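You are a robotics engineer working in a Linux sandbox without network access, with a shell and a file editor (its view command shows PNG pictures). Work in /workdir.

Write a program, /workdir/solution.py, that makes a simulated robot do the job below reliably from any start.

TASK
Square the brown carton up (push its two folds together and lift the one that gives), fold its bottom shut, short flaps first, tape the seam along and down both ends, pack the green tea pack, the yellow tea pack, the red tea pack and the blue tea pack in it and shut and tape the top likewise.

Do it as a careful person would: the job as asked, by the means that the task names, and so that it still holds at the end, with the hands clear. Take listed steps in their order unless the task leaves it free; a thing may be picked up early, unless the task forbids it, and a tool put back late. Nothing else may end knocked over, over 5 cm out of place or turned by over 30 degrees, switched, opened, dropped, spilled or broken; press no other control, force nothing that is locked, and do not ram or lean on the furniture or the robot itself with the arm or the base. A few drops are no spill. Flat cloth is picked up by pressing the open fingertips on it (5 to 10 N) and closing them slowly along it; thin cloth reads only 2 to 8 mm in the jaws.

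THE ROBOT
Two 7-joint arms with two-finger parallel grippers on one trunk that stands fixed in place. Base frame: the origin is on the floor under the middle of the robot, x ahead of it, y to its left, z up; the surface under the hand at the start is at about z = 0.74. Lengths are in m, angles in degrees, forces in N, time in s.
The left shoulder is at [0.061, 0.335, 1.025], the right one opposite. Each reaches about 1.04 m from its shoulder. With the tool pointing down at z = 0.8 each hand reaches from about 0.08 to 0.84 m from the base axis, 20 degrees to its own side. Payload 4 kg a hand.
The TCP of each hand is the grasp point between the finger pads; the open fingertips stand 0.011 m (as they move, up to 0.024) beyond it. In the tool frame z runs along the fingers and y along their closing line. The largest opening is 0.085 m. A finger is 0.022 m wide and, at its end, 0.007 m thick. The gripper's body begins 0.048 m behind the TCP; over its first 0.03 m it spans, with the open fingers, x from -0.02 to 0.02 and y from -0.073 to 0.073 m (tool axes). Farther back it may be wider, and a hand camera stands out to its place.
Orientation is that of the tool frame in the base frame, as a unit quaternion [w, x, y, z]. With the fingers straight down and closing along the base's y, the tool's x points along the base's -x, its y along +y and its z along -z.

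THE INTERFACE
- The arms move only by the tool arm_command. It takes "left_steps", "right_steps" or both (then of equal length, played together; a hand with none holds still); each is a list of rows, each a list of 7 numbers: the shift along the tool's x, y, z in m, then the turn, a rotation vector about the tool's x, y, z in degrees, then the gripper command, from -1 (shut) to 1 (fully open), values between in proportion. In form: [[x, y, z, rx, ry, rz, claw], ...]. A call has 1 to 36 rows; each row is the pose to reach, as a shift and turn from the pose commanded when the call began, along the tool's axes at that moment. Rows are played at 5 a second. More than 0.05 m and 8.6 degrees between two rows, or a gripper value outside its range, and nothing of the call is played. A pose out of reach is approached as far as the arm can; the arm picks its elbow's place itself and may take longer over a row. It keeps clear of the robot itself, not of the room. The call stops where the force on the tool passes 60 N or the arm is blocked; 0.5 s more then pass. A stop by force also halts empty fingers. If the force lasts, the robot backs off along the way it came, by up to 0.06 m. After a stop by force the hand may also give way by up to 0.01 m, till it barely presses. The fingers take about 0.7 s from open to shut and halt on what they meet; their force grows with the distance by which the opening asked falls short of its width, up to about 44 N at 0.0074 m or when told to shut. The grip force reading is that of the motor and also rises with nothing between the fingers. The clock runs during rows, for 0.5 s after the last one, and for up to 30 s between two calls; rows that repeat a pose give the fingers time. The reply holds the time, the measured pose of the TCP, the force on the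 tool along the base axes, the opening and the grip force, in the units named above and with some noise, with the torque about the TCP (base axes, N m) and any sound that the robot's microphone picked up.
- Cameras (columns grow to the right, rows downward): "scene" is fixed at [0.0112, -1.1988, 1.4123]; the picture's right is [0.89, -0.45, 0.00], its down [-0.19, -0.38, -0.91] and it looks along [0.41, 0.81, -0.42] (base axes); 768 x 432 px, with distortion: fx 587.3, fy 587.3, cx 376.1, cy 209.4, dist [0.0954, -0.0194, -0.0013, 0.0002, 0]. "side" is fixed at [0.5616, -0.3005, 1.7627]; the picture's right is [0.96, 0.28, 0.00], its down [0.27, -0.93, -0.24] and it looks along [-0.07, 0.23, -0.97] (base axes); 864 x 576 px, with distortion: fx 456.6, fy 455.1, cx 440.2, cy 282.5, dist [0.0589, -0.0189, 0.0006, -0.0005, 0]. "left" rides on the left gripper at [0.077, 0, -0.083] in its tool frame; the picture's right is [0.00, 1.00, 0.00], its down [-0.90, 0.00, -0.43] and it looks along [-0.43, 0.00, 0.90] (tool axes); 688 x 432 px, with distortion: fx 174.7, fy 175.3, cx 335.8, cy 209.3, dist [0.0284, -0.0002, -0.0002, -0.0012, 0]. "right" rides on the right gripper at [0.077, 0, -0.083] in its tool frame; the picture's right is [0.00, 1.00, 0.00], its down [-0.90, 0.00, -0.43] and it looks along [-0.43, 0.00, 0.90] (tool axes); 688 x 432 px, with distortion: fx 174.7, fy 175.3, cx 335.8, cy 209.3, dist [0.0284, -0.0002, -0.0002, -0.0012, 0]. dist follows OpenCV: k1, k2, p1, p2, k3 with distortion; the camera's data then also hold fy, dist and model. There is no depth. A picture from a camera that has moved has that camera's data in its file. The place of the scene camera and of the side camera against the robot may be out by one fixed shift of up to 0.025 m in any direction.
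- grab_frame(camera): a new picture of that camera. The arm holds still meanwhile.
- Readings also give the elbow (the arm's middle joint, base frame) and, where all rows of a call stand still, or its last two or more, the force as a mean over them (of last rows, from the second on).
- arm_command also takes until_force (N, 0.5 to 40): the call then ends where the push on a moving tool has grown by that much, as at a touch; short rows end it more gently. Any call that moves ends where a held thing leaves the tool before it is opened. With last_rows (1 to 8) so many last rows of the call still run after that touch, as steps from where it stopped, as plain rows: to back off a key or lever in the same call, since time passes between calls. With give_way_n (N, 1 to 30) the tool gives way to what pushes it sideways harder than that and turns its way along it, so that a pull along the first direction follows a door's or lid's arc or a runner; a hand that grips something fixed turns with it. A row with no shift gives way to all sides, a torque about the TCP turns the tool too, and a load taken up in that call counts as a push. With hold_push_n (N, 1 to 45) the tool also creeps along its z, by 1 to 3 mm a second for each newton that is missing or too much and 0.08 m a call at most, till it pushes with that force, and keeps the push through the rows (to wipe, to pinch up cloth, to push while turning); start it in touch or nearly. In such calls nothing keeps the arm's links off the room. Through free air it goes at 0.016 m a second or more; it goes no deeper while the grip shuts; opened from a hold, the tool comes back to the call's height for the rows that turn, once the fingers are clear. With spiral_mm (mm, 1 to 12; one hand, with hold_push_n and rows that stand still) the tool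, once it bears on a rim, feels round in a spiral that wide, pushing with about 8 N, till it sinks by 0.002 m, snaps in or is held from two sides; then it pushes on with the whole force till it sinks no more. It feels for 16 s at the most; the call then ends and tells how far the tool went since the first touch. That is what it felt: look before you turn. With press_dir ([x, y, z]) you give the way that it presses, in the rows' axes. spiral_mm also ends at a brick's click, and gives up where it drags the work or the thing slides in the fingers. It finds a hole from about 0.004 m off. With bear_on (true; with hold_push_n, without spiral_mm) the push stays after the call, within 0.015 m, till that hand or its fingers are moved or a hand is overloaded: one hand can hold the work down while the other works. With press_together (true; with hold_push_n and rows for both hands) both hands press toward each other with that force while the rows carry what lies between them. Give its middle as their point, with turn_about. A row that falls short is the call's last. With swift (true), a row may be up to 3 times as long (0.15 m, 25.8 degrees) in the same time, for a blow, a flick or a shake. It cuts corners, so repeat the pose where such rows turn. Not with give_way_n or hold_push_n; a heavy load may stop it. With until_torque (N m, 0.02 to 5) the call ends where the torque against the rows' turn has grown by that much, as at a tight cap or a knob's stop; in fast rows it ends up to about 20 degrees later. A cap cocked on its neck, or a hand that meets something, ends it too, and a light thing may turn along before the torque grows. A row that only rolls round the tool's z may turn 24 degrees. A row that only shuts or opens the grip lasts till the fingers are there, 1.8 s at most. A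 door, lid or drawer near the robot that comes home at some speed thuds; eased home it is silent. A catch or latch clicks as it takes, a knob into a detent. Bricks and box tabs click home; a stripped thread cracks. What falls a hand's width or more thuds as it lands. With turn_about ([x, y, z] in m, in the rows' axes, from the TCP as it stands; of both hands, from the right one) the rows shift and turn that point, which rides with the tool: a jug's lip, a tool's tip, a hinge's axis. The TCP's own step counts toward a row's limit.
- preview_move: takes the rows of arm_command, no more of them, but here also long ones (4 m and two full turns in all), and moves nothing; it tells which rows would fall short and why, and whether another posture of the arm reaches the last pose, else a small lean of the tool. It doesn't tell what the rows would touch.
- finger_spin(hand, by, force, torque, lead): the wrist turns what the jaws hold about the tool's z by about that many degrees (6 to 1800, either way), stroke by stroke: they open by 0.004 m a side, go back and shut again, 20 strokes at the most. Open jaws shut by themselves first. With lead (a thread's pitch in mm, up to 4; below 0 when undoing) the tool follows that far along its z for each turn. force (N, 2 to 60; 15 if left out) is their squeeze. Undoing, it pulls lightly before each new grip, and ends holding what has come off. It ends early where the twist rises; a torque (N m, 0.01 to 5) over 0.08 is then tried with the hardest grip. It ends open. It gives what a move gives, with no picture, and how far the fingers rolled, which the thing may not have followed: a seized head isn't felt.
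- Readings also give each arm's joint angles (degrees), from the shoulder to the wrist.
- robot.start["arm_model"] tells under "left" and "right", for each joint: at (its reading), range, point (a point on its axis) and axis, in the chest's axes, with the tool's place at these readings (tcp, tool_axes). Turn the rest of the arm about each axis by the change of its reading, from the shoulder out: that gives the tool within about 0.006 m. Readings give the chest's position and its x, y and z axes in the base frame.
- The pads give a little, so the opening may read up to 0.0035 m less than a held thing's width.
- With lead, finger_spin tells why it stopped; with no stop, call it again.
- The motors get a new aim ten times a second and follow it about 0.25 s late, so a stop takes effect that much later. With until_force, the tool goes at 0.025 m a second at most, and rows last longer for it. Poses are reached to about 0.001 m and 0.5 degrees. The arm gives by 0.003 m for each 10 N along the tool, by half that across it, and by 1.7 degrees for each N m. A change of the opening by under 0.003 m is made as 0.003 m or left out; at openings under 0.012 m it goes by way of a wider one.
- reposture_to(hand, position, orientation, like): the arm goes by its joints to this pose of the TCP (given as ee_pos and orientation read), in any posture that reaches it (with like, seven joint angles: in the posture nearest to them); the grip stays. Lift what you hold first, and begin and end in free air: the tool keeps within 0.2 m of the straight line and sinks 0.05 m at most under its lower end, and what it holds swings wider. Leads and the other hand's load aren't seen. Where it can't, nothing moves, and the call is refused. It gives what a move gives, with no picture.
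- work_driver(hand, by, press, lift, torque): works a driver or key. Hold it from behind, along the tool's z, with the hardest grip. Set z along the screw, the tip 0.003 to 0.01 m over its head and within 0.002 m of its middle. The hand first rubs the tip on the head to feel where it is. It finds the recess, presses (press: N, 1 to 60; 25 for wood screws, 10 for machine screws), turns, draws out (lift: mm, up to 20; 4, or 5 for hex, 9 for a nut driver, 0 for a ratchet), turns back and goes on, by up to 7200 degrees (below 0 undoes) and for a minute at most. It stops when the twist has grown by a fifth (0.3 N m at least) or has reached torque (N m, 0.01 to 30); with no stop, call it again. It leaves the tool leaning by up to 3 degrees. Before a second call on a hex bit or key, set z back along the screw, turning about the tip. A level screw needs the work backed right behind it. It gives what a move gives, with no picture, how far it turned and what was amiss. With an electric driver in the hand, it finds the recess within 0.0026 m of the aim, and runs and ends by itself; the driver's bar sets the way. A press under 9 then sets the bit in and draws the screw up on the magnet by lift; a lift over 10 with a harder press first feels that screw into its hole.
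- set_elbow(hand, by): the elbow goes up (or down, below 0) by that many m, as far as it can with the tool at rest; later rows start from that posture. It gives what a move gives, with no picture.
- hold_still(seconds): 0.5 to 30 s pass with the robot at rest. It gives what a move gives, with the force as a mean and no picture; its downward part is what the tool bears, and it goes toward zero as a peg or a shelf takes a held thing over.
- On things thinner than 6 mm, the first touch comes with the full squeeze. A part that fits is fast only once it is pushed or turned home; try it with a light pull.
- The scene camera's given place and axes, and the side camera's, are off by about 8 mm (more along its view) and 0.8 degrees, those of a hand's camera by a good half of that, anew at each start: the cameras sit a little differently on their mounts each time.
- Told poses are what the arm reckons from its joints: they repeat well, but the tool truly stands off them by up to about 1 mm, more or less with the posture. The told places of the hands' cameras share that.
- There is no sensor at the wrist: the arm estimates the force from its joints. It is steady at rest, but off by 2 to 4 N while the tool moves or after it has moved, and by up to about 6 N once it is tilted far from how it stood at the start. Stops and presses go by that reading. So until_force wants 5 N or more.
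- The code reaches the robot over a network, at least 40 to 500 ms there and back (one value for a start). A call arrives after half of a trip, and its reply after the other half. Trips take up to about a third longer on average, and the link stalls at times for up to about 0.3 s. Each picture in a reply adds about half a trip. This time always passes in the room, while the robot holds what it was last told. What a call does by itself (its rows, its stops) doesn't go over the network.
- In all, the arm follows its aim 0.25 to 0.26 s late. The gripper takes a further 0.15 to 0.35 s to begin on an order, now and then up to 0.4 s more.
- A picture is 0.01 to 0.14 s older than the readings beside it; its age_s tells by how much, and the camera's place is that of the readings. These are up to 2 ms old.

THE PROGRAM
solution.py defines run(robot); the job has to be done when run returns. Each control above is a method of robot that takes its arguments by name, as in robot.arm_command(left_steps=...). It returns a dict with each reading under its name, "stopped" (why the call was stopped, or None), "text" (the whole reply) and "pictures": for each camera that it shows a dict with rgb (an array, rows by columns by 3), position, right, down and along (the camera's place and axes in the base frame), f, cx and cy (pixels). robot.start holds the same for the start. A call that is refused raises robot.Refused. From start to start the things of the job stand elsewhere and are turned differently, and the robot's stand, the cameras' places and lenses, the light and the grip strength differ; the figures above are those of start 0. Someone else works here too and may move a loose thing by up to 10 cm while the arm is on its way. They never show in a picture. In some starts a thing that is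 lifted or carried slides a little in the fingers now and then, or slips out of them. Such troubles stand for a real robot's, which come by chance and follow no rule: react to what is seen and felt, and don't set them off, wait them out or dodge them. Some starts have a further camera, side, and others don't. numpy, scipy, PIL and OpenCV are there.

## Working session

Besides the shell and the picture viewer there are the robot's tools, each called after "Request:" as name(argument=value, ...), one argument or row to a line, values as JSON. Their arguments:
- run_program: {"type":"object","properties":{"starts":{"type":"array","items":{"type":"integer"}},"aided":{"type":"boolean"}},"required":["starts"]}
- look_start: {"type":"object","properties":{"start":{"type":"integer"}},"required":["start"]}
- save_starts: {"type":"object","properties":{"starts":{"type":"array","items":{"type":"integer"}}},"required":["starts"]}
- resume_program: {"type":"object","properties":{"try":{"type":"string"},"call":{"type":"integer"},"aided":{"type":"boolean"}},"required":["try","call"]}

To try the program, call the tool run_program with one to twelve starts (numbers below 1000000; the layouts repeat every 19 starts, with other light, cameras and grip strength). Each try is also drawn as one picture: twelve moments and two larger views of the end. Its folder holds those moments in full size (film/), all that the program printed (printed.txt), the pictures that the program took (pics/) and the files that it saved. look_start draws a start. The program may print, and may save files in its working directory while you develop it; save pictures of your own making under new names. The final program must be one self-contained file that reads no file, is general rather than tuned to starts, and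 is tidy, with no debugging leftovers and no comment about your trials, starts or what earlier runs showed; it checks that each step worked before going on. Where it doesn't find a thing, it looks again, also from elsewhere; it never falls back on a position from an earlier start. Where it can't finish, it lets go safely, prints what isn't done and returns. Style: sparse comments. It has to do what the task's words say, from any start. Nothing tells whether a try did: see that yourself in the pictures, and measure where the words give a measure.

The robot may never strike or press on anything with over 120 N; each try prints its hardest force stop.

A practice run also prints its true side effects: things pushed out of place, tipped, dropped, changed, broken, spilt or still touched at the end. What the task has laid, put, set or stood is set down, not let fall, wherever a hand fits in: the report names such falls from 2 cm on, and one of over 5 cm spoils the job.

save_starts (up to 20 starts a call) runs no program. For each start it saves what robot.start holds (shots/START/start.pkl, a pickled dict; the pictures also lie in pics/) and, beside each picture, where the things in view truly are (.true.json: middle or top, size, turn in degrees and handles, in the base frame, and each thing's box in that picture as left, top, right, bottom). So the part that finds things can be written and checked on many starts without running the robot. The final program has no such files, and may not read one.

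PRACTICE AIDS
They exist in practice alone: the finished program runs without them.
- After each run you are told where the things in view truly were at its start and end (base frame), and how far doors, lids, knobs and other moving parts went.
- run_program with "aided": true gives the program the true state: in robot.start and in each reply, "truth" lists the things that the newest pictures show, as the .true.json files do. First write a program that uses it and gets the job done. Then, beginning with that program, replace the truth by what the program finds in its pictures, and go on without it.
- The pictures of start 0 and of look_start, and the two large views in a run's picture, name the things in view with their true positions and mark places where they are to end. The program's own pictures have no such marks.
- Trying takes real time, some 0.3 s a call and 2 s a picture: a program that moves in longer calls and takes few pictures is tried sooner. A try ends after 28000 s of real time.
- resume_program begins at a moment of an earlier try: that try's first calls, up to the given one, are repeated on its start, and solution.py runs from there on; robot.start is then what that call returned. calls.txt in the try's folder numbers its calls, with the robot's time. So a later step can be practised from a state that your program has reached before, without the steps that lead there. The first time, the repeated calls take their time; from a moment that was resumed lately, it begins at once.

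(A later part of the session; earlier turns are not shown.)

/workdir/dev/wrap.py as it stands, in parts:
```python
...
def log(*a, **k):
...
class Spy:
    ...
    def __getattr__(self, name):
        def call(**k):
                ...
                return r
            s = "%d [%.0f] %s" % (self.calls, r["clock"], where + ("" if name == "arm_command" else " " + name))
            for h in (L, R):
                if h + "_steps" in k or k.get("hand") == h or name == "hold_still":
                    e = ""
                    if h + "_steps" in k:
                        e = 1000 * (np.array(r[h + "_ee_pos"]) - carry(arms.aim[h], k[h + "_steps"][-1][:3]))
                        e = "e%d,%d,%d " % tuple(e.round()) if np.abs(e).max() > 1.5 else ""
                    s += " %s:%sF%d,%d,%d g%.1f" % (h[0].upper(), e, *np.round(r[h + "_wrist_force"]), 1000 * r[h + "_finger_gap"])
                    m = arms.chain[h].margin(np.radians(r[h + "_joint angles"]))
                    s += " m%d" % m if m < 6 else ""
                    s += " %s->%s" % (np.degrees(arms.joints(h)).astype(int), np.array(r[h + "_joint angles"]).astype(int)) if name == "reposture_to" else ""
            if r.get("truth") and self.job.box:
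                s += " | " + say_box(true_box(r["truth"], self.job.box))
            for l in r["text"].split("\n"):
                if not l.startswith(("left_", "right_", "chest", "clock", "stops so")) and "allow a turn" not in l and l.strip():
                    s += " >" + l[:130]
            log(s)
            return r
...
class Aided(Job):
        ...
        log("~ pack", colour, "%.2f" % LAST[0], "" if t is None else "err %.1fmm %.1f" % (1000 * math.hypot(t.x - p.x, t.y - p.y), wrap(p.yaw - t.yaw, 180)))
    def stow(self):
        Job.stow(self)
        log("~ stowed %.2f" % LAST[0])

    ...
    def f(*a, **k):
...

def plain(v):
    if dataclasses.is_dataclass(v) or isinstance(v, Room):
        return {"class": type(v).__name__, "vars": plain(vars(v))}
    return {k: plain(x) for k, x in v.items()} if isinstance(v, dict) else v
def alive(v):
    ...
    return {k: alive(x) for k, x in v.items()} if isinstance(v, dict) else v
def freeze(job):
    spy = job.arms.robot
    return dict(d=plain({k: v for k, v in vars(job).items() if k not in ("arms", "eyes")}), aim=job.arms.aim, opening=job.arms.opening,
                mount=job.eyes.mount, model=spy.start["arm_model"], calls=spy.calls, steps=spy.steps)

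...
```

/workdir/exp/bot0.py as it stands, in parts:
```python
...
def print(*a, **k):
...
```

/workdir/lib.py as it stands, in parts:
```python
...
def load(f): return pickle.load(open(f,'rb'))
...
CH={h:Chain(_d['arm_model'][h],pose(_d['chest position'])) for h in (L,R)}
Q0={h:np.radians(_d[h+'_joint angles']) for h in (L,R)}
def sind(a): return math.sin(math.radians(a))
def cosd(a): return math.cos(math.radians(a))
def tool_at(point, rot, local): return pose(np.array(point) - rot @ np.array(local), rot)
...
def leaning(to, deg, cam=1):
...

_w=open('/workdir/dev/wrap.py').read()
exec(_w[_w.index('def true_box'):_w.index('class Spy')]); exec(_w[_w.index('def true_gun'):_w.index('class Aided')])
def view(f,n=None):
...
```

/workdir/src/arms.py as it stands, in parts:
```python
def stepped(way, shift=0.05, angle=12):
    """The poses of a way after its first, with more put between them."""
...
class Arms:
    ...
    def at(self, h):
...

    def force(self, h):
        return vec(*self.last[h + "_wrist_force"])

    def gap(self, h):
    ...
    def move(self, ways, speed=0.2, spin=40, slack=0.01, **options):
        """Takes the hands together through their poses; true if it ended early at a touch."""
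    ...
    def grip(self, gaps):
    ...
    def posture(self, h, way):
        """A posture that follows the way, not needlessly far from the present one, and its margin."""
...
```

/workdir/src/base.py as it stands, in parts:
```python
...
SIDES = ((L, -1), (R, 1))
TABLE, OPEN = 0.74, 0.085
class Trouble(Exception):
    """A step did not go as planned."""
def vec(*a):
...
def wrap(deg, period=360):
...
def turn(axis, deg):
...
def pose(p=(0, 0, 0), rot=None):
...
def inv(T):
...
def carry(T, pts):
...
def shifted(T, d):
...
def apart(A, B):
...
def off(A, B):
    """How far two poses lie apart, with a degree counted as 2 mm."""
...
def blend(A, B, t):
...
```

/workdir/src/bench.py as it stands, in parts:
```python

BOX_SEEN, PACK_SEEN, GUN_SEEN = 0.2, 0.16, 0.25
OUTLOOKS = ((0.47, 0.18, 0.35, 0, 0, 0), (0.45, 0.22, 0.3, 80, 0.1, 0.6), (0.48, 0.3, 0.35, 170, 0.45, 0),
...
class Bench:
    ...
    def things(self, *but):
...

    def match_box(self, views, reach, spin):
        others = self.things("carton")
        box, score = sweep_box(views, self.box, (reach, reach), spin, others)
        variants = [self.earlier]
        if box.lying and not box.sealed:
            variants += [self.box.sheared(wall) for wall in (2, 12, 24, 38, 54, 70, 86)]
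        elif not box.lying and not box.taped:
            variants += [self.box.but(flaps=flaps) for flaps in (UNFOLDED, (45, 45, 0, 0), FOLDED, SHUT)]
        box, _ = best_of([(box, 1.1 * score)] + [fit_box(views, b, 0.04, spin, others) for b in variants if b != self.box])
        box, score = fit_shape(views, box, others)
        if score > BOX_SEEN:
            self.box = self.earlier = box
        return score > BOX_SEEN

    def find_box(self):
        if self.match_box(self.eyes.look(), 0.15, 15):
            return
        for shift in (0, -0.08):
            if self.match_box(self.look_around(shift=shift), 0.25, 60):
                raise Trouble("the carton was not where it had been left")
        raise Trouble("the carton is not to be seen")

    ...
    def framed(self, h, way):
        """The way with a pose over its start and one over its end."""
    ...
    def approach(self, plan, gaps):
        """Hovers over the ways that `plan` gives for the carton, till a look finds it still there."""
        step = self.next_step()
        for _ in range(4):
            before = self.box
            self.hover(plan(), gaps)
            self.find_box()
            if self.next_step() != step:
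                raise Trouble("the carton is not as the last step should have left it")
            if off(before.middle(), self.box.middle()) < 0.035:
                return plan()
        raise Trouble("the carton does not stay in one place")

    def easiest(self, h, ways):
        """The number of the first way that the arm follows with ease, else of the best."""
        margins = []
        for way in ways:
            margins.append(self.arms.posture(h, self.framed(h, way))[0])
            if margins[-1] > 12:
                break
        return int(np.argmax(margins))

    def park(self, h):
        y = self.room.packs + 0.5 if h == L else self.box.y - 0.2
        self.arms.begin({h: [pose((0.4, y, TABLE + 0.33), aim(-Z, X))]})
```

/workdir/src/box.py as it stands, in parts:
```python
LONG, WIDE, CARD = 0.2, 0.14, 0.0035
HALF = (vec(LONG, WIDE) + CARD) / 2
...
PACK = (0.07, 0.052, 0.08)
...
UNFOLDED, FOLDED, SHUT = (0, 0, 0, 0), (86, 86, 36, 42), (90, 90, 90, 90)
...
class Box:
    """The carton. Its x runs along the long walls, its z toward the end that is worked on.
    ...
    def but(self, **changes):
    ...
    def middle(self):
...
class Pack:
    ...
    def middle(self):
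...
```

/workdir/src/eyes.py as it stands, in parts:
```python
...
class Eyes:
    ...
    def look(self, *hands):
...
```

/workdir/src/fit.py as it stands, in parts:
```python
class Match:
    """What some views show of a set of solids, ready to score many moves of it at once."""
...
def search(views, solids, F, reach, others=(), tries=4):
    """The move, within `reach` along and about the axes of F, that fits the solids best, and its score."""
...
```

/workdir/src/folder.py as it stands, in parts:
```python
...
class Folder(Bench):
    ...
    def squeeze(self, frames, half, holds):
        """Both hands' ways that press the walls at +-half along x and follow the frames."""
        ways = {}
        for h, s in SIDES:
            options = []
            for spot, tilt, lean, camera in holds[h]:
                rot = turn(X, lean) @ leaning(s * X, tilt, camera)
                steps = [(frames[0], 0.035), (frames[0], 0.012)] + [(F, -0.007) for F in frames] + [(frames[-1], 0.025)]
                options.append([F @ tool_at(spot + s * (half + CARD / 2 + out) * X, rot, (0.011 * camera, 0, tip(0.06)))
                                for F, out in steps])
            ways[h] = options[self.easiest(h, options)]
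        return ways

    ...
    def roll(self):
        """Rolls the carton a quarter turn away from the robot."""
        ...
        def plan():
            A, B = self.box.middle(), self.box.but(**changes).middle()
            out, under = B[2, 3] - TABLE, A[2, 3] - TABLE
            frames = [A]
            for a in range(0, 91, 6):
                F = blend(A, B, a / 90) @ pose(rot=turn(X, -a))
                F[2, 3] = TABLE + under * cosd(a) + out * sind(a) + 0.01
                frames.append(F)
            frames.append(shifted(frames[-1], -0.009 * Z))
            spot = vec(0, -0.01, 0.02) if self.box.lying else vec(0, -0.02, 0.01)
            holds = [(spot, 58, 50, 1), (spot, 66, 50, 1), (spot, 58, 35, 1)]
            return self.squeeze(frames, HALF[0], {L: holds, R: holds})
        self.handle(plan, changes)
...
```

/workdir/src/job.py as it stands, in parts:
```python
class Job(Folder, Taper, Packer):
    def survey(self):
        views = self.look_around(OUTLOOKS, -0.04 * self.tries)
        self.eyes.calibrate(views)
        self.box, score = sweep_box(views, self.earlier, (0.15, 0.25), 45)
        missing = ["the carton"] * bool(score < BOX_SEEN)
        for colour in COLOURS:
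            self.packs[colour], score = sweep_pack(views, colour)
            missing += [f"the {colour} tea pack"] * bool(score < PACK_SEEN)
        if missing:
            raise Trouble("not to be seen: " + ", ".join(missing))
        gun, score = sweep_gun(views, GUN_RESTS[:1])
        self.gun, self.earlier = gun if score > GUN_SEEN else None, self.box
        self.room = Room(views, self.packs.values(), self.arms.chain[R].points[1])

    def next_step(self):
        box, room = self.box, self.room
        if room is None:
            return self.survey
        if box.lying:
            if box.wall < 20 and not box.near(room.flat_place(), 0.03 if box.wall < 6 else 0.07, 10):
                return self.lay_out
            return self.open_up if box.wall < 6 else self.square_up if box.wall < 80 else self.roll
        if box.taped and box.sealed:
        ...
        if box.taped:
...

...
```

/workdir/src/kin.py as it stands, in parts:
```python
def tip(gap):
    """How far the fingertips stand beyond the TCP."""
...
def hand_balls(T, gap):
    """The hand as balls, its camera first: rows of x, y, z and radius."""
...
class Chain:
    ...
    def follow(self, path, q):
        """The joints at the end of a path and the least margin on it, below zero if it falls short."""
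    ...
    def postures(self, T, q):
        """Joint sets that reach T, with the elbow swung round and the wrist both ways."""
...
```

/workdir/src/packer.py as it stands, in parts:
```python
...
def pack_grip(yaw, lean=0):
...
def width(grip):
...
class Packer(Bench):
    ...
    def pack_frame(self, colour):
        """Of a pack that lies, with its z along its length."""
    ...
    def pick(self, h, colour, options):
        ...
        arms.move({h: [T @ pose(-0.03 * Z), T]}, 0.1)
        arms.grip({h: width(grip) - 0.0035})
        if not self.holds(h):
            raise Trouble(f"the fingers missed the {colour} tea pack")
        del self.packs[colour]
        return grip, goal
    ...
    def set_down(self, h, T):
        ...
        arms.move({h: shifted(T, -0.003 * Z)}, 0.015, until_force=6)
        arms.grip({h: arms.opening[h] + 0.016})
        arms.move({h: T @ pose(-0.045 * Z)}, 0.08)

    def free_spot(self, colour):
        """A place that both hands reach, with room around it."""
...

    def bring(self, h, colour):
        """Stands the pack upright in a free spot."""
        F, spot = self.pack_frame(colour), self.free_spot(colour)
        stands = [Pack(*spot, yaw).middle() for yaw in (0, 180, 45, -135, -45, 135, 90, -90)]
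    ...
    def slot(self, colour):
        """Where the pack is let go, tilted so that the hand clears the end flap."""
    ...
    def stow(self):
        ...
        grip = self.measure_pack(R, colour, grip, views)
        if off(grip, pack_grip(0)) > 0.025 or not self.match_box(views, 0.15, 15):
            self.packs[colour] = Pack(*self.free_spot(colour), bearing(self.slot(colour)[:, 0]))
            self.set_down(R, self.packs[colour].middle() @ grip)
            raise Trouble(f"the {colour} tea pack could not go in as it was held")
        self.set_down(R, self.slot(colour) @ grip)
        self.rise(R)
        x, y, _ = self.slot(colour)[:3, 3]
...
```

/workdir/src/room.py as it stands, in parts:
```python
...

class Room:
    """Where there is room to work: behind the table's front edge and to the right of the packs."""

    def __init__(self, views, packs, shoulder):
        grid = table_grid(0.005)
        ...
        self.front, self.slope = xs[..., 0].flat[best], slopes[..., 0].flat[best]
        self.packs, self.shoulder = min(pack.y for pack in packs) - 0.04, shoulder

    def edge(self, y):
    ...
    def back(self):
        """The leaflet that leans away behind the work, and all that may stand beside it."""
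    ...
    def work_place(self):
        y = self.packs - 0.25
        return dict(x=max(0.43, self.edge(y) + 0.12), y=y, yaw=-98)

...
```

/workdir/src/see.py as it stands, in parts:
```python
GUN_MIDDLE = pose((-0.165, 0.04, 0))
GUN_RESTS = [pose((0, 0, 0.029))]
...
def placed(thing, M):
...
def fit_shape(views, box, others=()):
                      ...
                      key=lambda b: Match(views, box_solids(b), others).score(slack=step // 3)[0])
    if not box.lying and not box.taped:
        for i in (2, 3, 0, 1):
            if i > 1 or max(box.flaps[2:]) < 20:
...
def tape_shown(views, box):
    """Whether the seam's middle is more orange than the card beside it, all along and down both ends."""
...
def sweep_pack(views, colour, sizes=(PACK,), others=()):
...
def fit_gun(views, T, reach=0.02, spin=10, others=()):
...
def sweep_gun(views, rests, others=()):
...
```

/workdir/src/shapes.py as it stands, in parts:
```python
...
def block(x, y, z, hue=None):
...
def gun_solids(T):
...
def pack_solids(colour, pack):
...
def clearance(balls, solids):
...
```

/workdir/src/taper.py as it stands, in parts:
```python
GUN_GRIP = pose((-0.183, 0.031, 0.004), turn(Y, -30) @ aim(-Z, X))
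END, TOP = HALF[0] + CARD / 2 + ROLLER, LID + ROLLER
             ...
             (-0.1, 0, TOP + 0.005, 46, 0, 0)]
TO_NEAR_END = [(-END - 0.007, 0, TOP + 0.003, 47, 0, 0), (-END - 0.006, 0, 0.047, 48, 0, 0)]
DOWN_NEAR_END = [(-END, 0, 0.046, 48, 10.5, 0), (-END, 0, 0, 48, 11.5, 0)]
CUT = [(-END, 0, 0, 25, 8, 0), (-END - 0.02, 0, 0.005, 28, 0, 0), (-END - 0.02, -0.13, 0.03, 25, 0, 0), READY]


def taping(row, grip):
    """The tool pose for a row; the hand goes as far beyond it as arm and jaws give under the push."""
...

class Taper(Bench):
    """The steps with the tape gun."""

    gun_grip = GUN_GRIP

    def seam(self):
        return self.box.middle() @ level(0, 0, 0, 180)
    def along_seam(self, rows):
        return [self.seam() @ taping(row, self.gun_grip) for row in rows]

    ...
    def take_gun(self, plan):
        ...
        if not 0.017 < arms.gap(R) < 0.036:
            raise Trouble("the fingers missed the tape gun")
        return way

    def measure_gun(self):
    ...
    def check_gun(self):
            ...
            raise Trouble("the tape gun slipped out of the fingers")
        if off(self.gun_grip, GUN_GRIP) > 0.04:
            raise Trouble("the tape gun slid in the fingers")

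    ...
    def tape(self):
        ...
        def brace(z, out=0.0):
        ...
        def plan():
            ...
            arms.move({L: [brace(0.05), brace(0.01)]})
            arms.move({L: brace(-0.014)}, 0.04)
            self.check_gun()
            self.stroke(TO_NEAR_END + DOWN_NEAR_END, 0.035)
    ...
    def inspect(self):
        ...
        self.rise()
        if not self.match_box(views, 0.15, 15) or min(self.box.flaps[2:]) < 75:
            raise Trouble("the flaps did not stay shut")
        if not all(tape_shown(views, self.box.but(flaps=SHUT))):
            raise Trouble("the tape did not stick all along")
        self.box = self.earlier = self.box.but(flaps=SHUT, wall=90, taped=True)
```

View /workdir/tmp/a.png

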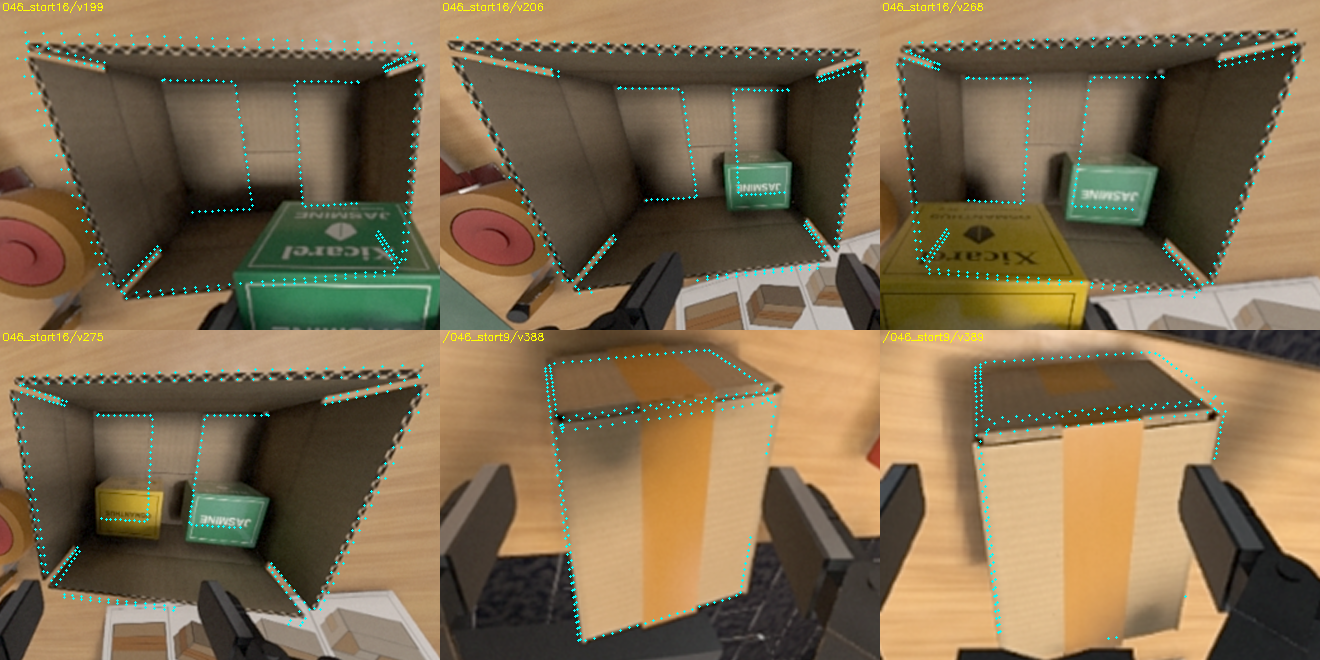

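```bash
cd /workdir && cat > tmp/k.py <<'E'
from lib import *
from multiprocessing import Pool
def margin(h,w):
    ch=CH[h]; path=w[:1]+stepped(w); best=-99
    for q in ch.postures(w[0],Q0[h]):
        if ch.margin(q)>best: best=max(best,ch.follow(path,q)[1])
    return best
def way(h,box,new,spot,tilt,lean,gap):
    A,B=box.middle(),new.middle(); out,under=B[2,3]-TABLE,A[2,3]-TABLE; frames=[A]; s=dict(SIDES)[h]
    for a in range(0,91,15):
        F=blend(A,B,a/90)@pose(rot=turn(X,-a)); F[2,3]=TABLE+under*cosd(a)+out*sind(a)+0.01; frames.append(F)
    frames.append(shifted(frames[-1],-0.009*Z))
    rot=turn(X,lean)@leaning(s*X,tilt,1)
    steps=[(frames[0],0.035),(frames[0],0.012)]+[(F,-0.007) for F in frames]+[(frames[-1],0.025)]
    return [F@tool_at(vec(*spot)+s*(HALF[0]+CARD/2+o)*X,rot,(0.011,0,tip(gap))) for F,o in steps]
def need(h,w,box,height,gap):
    b=np.vstack([hand_balls(T,gap) for T in w]); dz=np.maximum(b[:,2]-TABLE-height,0); k=dz<b[:,3]
    return 1000*max(abs(carry(inv(box.middle()),b[k,:3])[:,0])+np.sqrt(b[k,3]**2-dz[k]**2),default=0)
def job(cfg):
    spot,tilt,lean,gap=cfg; s=''
    for x,y in ((.43,-.2),(.43,-.37),(.5,-.2),(.5,-.31)):
        box=Box(x,y,-98,90,sealed=True); new=box.but(lying=False)
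        ws={h:way(h,box,new,*cfg) for h in (L,R)}
        s+=' %3d/%3d'%(margin(L,ws[L]),margin(R,ws[R]))
    return '%-38s need L %3d R %3d'%(cfg,need(L,ws[L],box,.08,gap),need(R,ws[R],box,.055,gap))+s
if __name__=='__main__':
    a,b=(0,-.01,.02),(0,-.02,.025)
    with Pool(2) as p: print(*p.map(job,[(a,58,50,.06),(b,58,50,.06),(b,58,50,.04),(b,48,50,.06),(b,48,50,.04),(b,48,58,.04),(b,40,50,.04),(b,40,40,.04),(b,32,50,.04)]),sep='\n')
E
./py tmp/k.py
```

```text
((0, -0.01, 0.02), 58, 50, 0.06)       need L 282 R 222  15/ 12  30/ 13  26/ 20  25/ 16
((0, -0.02, 0.025), 58, 50, 0.06)      need L 267 R 208  13/ 10  29/ 12  25/ 19  25/ 15
((0, -0.02, 0.025), 58, 50, 0.04)      need L 265 R 208  13/ 10  28/ 11  25/ 19  25/ 15
((0, -0.02, 0.025), 48, 50, 0.06)      need L 218 R 199   7/  0  26/ 12  19/  9  19/ 13
((0, -0.02, 0.025), 48, 50, 0.04)      need L 220 R 197   7/  0  26/ 11  18/  9  18/ 12
((0, -0.02, 0.025), 48, 58, 0.04)      need L 224 R 170   5/ -3  24/ 15  16/  7  26/ 17
((0, -0.02, 0.025), 40, 50, 0.04)      need L 208 R 169   4/-99  18/ 12  15/  1 -37/ 11
((0, -0.02, 0.025), 40, 40, 0.04)      need L 214 R 196   9/-32 -51/  1  -8/  6 -92/-11
((0, -0.02, 0.025), 32, 50, 0.04)      need L 195 R 163   4/-99 -49/ 12   5/-99 -99/  8
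```

```bash
cd /workdir && cat > ed.py <<'E'
def sub(f,a,b):
    p=f if '/' in f else f'/workdir/src/{f}.py'; s=open(p).read()
    assert s.count(a)==1,(f,s.count(a),a[:60]); open(p,'w').write(s.replace(a,b))
def span(f,a,z,b):
    p=f if '/' in f else f'/workdir/src/{f}.py'; s=open(p).read()
    i=s.index(a); j=s.index(z,i+len(a)) if z else len(s); open(p,'w').write(s[:i]+b+s[j:])
E
python3 - <<'E'
from ed import *
span('taper','def taping','class Taper','''def taping(row, grip, strength=30):
    """The tool pose for a row; the hand goes as far beyond it as the arm and jaws of that strength give."""
    *roller, lean, push_x, push_z = row
    T = pose(roller, turn(Y, -lean) @ np.column_stack([-Z, X, -Y])) @ grip
    force = vec(push_x, 0, push_z)
    shift, twist = (np.interp(strength, (21, 44), give) for give in ((0.00045, 0.00065), (5.3, 3.7)))
    return pose(T[:3, 3] + force * (shift, 0, 0.001), turn(Y, twist * np.cross(roller - T[:3, 3], force)[1]) @ T[:3, :3])


''')
sub('taper','(-END - 0.006, 0, 0.047, 48, 0, 0)]','(-END - 0.006, 0, 0.044, 48, 0, 0)]')
sub('taper','[(-END, 0, 0.046, 48, 10.5, 0), (-END, 0, 0, 48, 11.5, 0)]','[(-END, 0, 0.042, 48, 10, 0), (-END, 0, -0.004, 48, 11.5, 0)]')
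sub('taper','CUT = [(-END, 0, 0, 25, 8, 0)','CUT = [(-END, 0, -0.004, 25, 8, 0)')
sub('taper','    gun_grip = GUN_GRIP\n\n','    gun_grip, strength = GUN_GRIP, 30\n\n')
sub('taper','taping(row, self.gun_grip) for','taping(row, self.gun_grip, self.strength) for')
sub('taper','''missed the tape gun")
''','''missed the tape gun")
        self.strength = arms.squeeze(R)
''')
sub('taper','''        if off(self.gun_grip, GUN_GRIP) > 0.04:
''','''        shift, angle = apart(self.gun_grip, GUN_GRIP)
        if shift > 0.016 or angle > 13:
''')
sub('taper','''            arms.move({L: brace(-0.014)}, 0.04)
''','''            arms.move({L: [brace(-0.015), shifted(brace(-0.015), -0.004 * self.seam()[:3, 0])]}, 0.04)
''')
sub('taper','''        if not self.match_box(views, 0.15, 15) or min(self.box.flaps[2:]) < 75:
            raise Trouble("the flaps did not stay shut")
        if not all(tape_shown(views, self.box.but(flaps=SHUT))):
            raise Trouble("the tape did not stick all along")
        self.box = self.earlier = self.box.but(flaps=SHUT, wall=90, taped=True)''','''        if not self.match_box(views, 0.15, 15) or self.box.flaps != SHUT:
            raise Trouble("the flaps did not stay shut")
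        if not all(tape_shown(views, self.box)):
            raise Trouble("the tape did not stick all along")
        self.box = self.earlier = self.box.but(wall=90, taped=True)''')
sub('arms','''    def force(self, h):
        return vec(*self.last[h + "_wrist_force"])
''','''    def squeeze(self, h):
        return self.last[h + "_grasp_force"]
''')
sub('see','    if not box.lying and not box.taped:\n','    if not box.lying and box.flaps != SHUT:\n')
sub('bench','BOX_SEEN, PACK_SEEN, GUN_SEEN = 0.2,','BOX_SEEN, PACK_SEEN, GUN_SEEN = 0.16,')
sub('bench','''    def match_box(self, views, reach, spin):
        others = self.things("carton")''','''    def match_box(self, views, reach, spin, held=()):
        others = [*self.things("carton"), *held]''')
sub('bench','''    def find_box(self):
        if self.match_box(self.eyes.look(), 0.15, 15):
            return
''','''    def follow_things(self, views):
        """Notes where a pack or the gun has gone, if the views show its place empty."""
        def gone(solids, name):
            match = Match(views, solids, self.things(name))
            return match.count > 25 and match.score(slack=1)[0] < 0.25

        for colour, pack in self.packs.items():
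            if pack.floor == TABLE and gone(pack_solids(colour, pack), colour):
                found, score = sweep_pack(views, colour, (pack.size,), self.things(colour))
                if score > 1.5 * PACK_SEEN and apart(found.middle(), pack.middle())[0] < 0.13:
                    self.packs[colour] = found
        if self.gun is not None and gone(gun_solids(self.gun), "gun"):
            found, score = fit_gun(views, self.gun, 0.11, 25, self.things("gun"))
            if score > 1.2 * GUN_SEEN:
                self.gun = found

    def find_box(self):
        views = self.eyes.look()
        if self.match_box(views, 0.15, 15):
            return self.follow_things(views)
''')
span('bench','    def easiest','    def park','''    def easiest(self, h, ways, costs=None):
        """The number of the first way that the arm follows with ease and at no cost, else of the best."""
        best, number = -math.inf, 0
        for cost, i in sorted(zip(costs or [0] * len(ways), itertools.count())):
            if 12 - cost > best:
                merit = min(12, self.arms.posture(h, self.framed(h, ways[i]))[0])
                merit += 3 * min(0, merit - 3) - cost
                if merit > best:
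                    best, number = merit, i
        return number

''')
sub('bench','''                raise Trouble("the carton is not as the last step should have left it")''','''                raise Trouble("things are not as the last step should have left them")''')
sub('folder','''            ways[h] = options[self.easiest(h, options)]
''','''            rooms = [clearance(np.vstack([hand_balls(T, 0.06) for T in way]), self.things("carton")) for way in options]
            ways[h] = options[self.easiest(h, options, [1000 * max(0, 0.004 - room) for room in rooms])]
''')
sub('folder','''            spot = vec(0, -0.01, 0.02) if self.box.lying else vec(0, -0.02, 0.01)
            holds = [(spot, 58, 50, 1), (spot, 66, 50, 1), (spot, 58, 35, 1)]
''','''            spot = vec(0, -0.016, 0.022) if self.box.lying else vec(0, -0.02, 0.01)
            holds = [(spot, tilt, lean, 1) for tilt, lean in ((58, 50), (66, 50), (58, 35), (53, 58), (48, 50), (48, 58), (40, 52))]
''')
sub('room','''    """Where there is room to work: behind the table's front edge and to the right of the packs."""

    def __init__(self, views, packs, shoulder):''','''    """Where there is room to work: behind the table's front edge, between the packs and the gun."""

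    def __init__(self, views, packs, gun, shoulder):''')
sub('room','''        self.packs, self.shoulder = min(pack.y for pack in packs) - 0.04, shoulder
''','''        self.packs = max(-0.075, min(pack.y for pack in packs) - 0.04)
        self.gun, self.shoulder = gun, shoulder
''')
sub('room','''        y = self.packs - 0.25
''','''        y = self.packs - np.clip(0.56 * (self.packs - left_side(self.gun)), 0.22, 0.27)
''')
sub('room','''class Room:''','''def left_side(gun):
    return max(carry(T, shape.corners)[:, 1].max() for shape, T in gun_solids(gun))


class Room:''')
span('job','        if missing:','    def next_step','''        gun, score = sweep_gun(views, GUN_RESTS[:1])
        missing += ["the tape gun"] * bool(score < GUN_SEEN)
        if missing:
            raise Trouble("not to be seen: " + ", ".join(missing))
        self.gun, self.earlier = gun, self.box
        self.room = Room(views, self.packs.values(), gun, self.arms.chain[R].points[1])

''')
sub('job','''        if box.lying:
            if box.wall < 20''','''        if (box.lying or not box.sealed) and self.in_the_way():
            return self.clear_way
        if box.lying:
            if box.wall < 20''')
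span('packer','    def free_spot','    def bring','''    def free_spot(self, colour, least=-0.18):
        """A place that both hands reach, with room around it."""
        shoulder, others = self.room.shoulder, self.things(colour) + self.room.back()

        def merit(p):
            room = min(clearance(np.array([(*p, TABLE + z, 0) for z in (0.005, 0.05)]), others), p[0] - self.room.edge(p[1]) + 0.02)
            return 3 * min(room, 0.085) - max(0, math.dist(p, shoulder[:2]) - 0.64) - 0.02 * math.dist(p, (0.42, self.box.y))
        return max(itertools.product(np.arange(0.3, 0.62, 0.015), np.arange(least, 0.3, 0.015)), key=merit)

    def in_the_way(self):
        return [colour for colour, pack in self.packs.items() if pack.y < self.room.packs + 0.025]

    def clear_way(self):
        self.bring(L, self.in_the_way()[0], self.room.packs + 0.06)

''')
sub('packer','''    def bring(self, h, colour):
        """Stands the pack upright in a free spot."""
        F, spot = self.pack_frame(colour), self.free_spot(colour)''','''    def bring(self, h, colour, least=-0.18):
        """Stands the pack upright in a free spot."""
        F, spot = self.pack_frame(colour), self.free_spot(colour, least)''')
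sub('packer','''        arms.grip({h: width(grip) - 0.0035})
''','''        arms.grip({h: width(grip) - 0.0035})
        if arms.squeeze(h) < 16:
            arms.grip({h: width(grip) - 0.007})
''')
sub('packer','arms.grip({h: arms.opening[h] + 0.016})','arms.grip({h: arms.gap(h) + 0.013})')
sub('packer','''        if off(grip, pack_grip(0)) > 0.025 or not self.match_box(views, 0.15, 15):
''','''        before, held = self.box, [(block(*PACK), arms.at(R) @ inv(grip))]
        if off(grip, pack_grip(0)) > 0.025 or not self.match_box(views, 0.15, 15, held):
''')
sub('packer','''        self.set_down(R, self.slot(colour) @ grip)
''','''        if off(before.middle(), self.box.middle()) < 0.008:
            self.box = placed(self.box, blend(before.middle(), self.box.middle(), 0.5) @ inv(self.box.middle()))
        self.set_down(R, self.slot(colour) @ grip)
''')
sub('dev/wrap.py','''1000 * r[h + "_finger_gap"])
''','''1000 * r[h + "_finger_gap"])
                    s += " s%d" % r[h + "_grasp_force"] if sys._getframe(2).f_code.co_name == "grip" else ""
''')
sub('dev/wrap.py','''    def stow(self):''','''    def follow_things(self, views):
        packs, gun = dict(self.packs), self.gun
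        Job.follow_things(self, views)
        for c, p in packs.items():
            if self.packs[c] is not p:
                log("~ MOVED", c, "%.3f %.3f -> %.3f %.3f" % (p.x, p.y, self.packs[c].x, self.packs[c].y))
        if gun is not self.gun:
            log("~ MOVED gun", (gun @ GUN_MIDDLE)[:2, 3], (self.gun @ GUN_MIDDLE)[:2, 3])
    def easiest(self, h, ways, costs=None):
        i = Job.easiest(self, h, ways, costs)
        if i or costs and costs[i]:
            log("~ easiest", h, i, "of", len(ways), costs and np.round(costs))
        return i
    def stow(self):''')
sub('./sm',"'~ room'))","'~ room','~ MOVED'))")
sub('./sm',"blocked|out of reach'","blocked|out of reach|leant|F[-\\d,]*[3-9]\\d[, ]'")
sub('./sm',"re.search('thud","'open_up' not in l and re.search(r'thud")
sub('./sm',".split())>4:",".split())>10:")
E
./mk troubles=5
```

```text
(no output)
```

```bash
cd /workdir && cat >> lib.py <<'E'

exec(_w[_w.index('def plain'):_w.index('def freeze')])
class Fake:
    Refused=KeyError
    start=_d
def job_at(run,call):
    st=load(glob.glob(f'/workdir/runs/0*{run}/state{call:03d}.pkl')[0]); j=Job(Fake()); vars(j).update(alive(st['d'])); j.arms.aim=st['aim']; return j
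def states(run): return sorted(int(f[-7:-4]) for f in glob.glob(f'/workdir/runs/0*{run}/state*.pkl'))
def views_between(run,a,b): return [view(f) for f in sorted(glob.glob(f'/workdir/runs/0*{run}/v*.pkl')) if a<int(f[-7:-4])<=b]
E
cat > tmp/k.py <<'E'
from lib import *
import time
for run in ('46_start14','46_start16','46_start9'):
    ss=states(run)
    for a,b in zip(ss[1:],ss[2:12]):
        j=job_at(run,a); j.room.gun=j.gun; vs=views_between(run,a,b)[:2]
        t=time.time(); j.match_box(vs,.15,15); t1=time.time(); p=dict(j.packs); g=j.gun
        sc=' '.join('%d:%.2f'%(m.count,m.score(slack=1)[0]) for m in [Match(vs,pack_solids(c,q),j.things(c)) for c,q in p.items()]+[Match(vs,gun_solids(g),j.things('gun'))])
        j.follow_things(vs)
        print(run[3:],vs[0].p['step'][:9],sc,'%.1f %.1f'%(t1-t,time.time()-t1),[(c,round(q.x,3),round(q.y,3)) for c,q in j.packs.items() if q is not p[c]],g is not j.gun)
j=job_at('46_start16',states('46_start16')[10]); j.room.gun=j.gun; print(j.room.work_place(),j.free_spot('red'),j.free_spot('red',0.03),j.next_step().__name__)
e=j.easiest
def ea(h,w,c): r=e(h,w,c); print(h,r,np.round(c)); return r
j.easiest=ea; j.handle=lambda plan,ch: plan(); j.roll()
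E
./py tmp/k.py
```

```text
start14 1 lay_out 78:0.66 7:0.19 14:0.17 0:0.00 129:0.64 1.1 0.0 [] False
start14 2 open_up 52:0.65 31:0.61 74:0.51 11:0.15 208:0.64 1.0 0.1 [] False
start14 3 square_ 132:0.57 89:0.60 156:0.03 96:0.37 146:0.68 1.1 0.3 [('red', np.float64(0.58), np.float64(-0.095))] False
start14 4 roll 42:0.42 44:0.35 43:0.01 70:0.30 55:0.53 1.2 0.1 [('red', np.float64(0.576), np.float64(-0.098))] False
start14 5 fold 4:0.08 50:0.53 34:0.06 31:0.47 271:0.66 1.2 0.2 [('red', np.float64(0.578), np.float64(-0.106))] False
start14 6 turn_le 153:0.62 60:0.48 125:0.04 81:0.47 358:0.61 1.1 0.2 [('red', np.float64(0.58), np.float64(-0.095))] False
start14 7 tape 106:0.40 118:0.56 95:0.05 62:0.29 377:0.70 1.0 0.2 [('red', np.float64(0.579), np.float64(-0.098))] False
start14 8 tape 105:0.58 118:0.62 94:0.04 61:0.32 377:0.63 0.9 0.2 [('red', np.float64(0.58), np.float64(-0.096))] False
start14 9 tape 105:0.59 118:0.61 92:0.04 62:0.30 377:0.65 0.9 0.2 [('red', np.float64(0.58), np.float64(-0.096))] False
start14 10 tape 106:0.59 118:0.62 88:0.04 57:0.30 377:0.68 0.8 0.2 [('red', np.float64(0.58), np.float64(-0.097))] False
start16 1 lay_out 0:0.00 0:0.00 12:0.30 66:0.39 98:0.65 1.0 0.0 [] False
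start16 2 open_up 5:0.24 34:0.45 81:0.66 57:0.37 199:0.66 1.0 0.0 [] False
start16 3 square_ 75:0.35 121:0.52 162:0.70 141:0.45 138:0.67 1.1 0.1 [] False
start16 4 roll 4:0.06 81:0.35 36:0.55 61:0.39 64:0.27 1.1 0.0 [] False
start16 5 fold 60:0.55 53:0.61 22:0.14 32:0.56 233:0.44 1.2 0.0 [] False
start16 6 turn_le 71:0.49 81:0.68 104:0.65 112:0.42 330:0.52 1.1 0.1 [] False
start16 7 tape 141:0.63 41:0.53 101:0.60 114:0.48 385:0.50 1.2 0.1 [] False
start16 8 turn_cr 77:0.45 114:0.58 107:0.55 34:0.41 238:0.67 0.6 0.1 [] False
start16 9 roll 39:0.24 81:0.42 68:0.71 81:0.38 52:0.49 0.7 0.1 [('green', np.float64(0.258), np.float64(0.074))] False
start16 10 roll 0:0.00 66:0.35 26:0.61 52:0.40 45:0.50 0.8 0.0 [] False
start9 1 lay_out 4:0.02 29:0.41 26:0.51 0:0.00 176:0.73 1.0 0.0 [] False
start9 2 open_up 28:0.28 8:0.15 74:0.65 58:0.41 202:0.71 1.0 0.0 [] False
start9 3 square_ 103:0.48 83:0.48 138:0.68 102:0.44 48:0.60 1.1 0.1 [] False
start9 4 roll 60:0.41 56:0.44 49:0.59 41:0.40 83:0.48 1.1 0.0 [] False
start9 5 fold 46:0.60 49:0.60 32:0.58 52:0.37 276:0.65 1.2 0.0 [] False
start9 6 turn_le 81:0.43 98:0.58 146:0.63 51:0.45 333:0.59 1.1 0.1 [] False
start9 7 tape 45:0.41 117:0.43 118:0.47 63:0.44 254:0.60 1.0 0.1 [] False
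start9 8 turn_cr 53:0.20 81:0.49 35:0.45 26:0.16 75:0.38 0.7 0.2 [('green', np.float64(0.667), np.float64(0.196)), ('blue', np.float64(0.549), np.float64(0.144))] False
start9 9 roll 59:0.45 81:0.45 46:0.59 54:0.43 152:0.51 0.7 0.0 [] False
start9 10 roll 50:0.46 56:0.31 41:0.61 46:0.46 167:0.54 0.7 0.0 [] False
{'x': 0.43, 'y': np.float64(-0.26171023287978934), 'yaw': -98} (np.float64(0.4500000000000001), np.float64(-0.08999999999999991)) (np.float64(0.39000000000000007), np.float64(0.21)) roll
left 0 [0. 4. 0. 0. 0. 0. 0.]
right 5 [23. 29. 34. 12. 16.  8.  9.]
```

```bash
cd /workdir && python3 - <<'E'
from ed import *
sub('room','self.packs - np.clip(0.56 * (self.packs - left_side(self.gun)), 0.22, 0.27)','np.clip(left_side(self.gun) + 0.215, self.packs - 0.27, self.packs - 0.215)')
span('bench','        def gone(solids, name):','    def find_box','''        def shown(solids, name):
            match = Match(views, solids, self.things(name))
            return match.score(slack=1)[0] if match.count > 30 else math.nan

        for colour, pack in self.packs.items():
            if pack.floor == TABLE and shown(pack_solids(colour, pack), colour) < 0.1:
                found, _ = sweep_pack(views, colour, (pack.size,), self.things(colour))
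                if found and shown(pack_solids(colour, found), colour) > 0.33:
                    self.packs[colour] = found
        if self.gun is not None and shown(gun_solids(self.gun), "gun") < 0.15:
            found, _ = fit_gun(views, self.gun, 0.11, 25, self.things("gun"))
            if shown(gun_solids(found), "gun") > 0.36:
                self.gun = found

''')
E
./py tmp/k.py | grep -v '\[\] False' | cut -c1-150; ./mk troubles=5
```

```text
start14 3 square_ 132:0.57 89:0.60 156:0.03 96:0.37 146:0.68 1.1 0.3 [('red', np.float64(0.58), np.float64(-0.095))] False
start14 4 roll 42:0.42 44:0.35 43:0.01 70:0.30 55:0.53 1.2 0.1 [('red', np.float64(0.576), np.float64(-0.098))] False
start14 5 fold 4:0.08 50:0.53 34:0.06 31:0.47 271:0.66 1.3 0.1 [('red', np.float64(0.578), np.float64(-0.106))] False
start14 6 turn_le 153:0.62 60:0.48 125:0.04 81:0.47 358:0.61 1.1 0.2 [('red', np.float64(0.58), np.float64(-0.095))] False
start14 7 tape 106:0.40 118:0.56 95:0.05 62:0.29 377:0.70 1.0 0.2 [('red', np.float64(0.579), np.float64(-0.098))] False
start14 8 tape 105:0.58 118:0.62 94:0.04 61:0.32 377:0.63 0.8 0.2 [('red', np.float64(0.58), np.float64(-0.096))] False
start14 9 tape 105:0.59 118:0.61 92:0.04 62:0.30 377:0.65 0.8 0.2 [('red', np.float64(0.58), np.float64(-0.096))] False
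start14 10 tape 106:0.59 118:0.62 88:0.04 57:0.30 377:0.68 0.9 0.2 [('red', np.float64(0.58), np.float64(-0.097))] False
{'x': 0.43, 'y': np.float64(-0.2436755722048789), 'yaw': -98} (np.float64(0.4500000000000001), np.float64(-0.08999999999999991)) (np.float64(0.3900000
left 0 [0. 4. 0. 0. 0. 0. 0.]
right 5 [18. 18. 18. 11. 15.  7.  8.]
```

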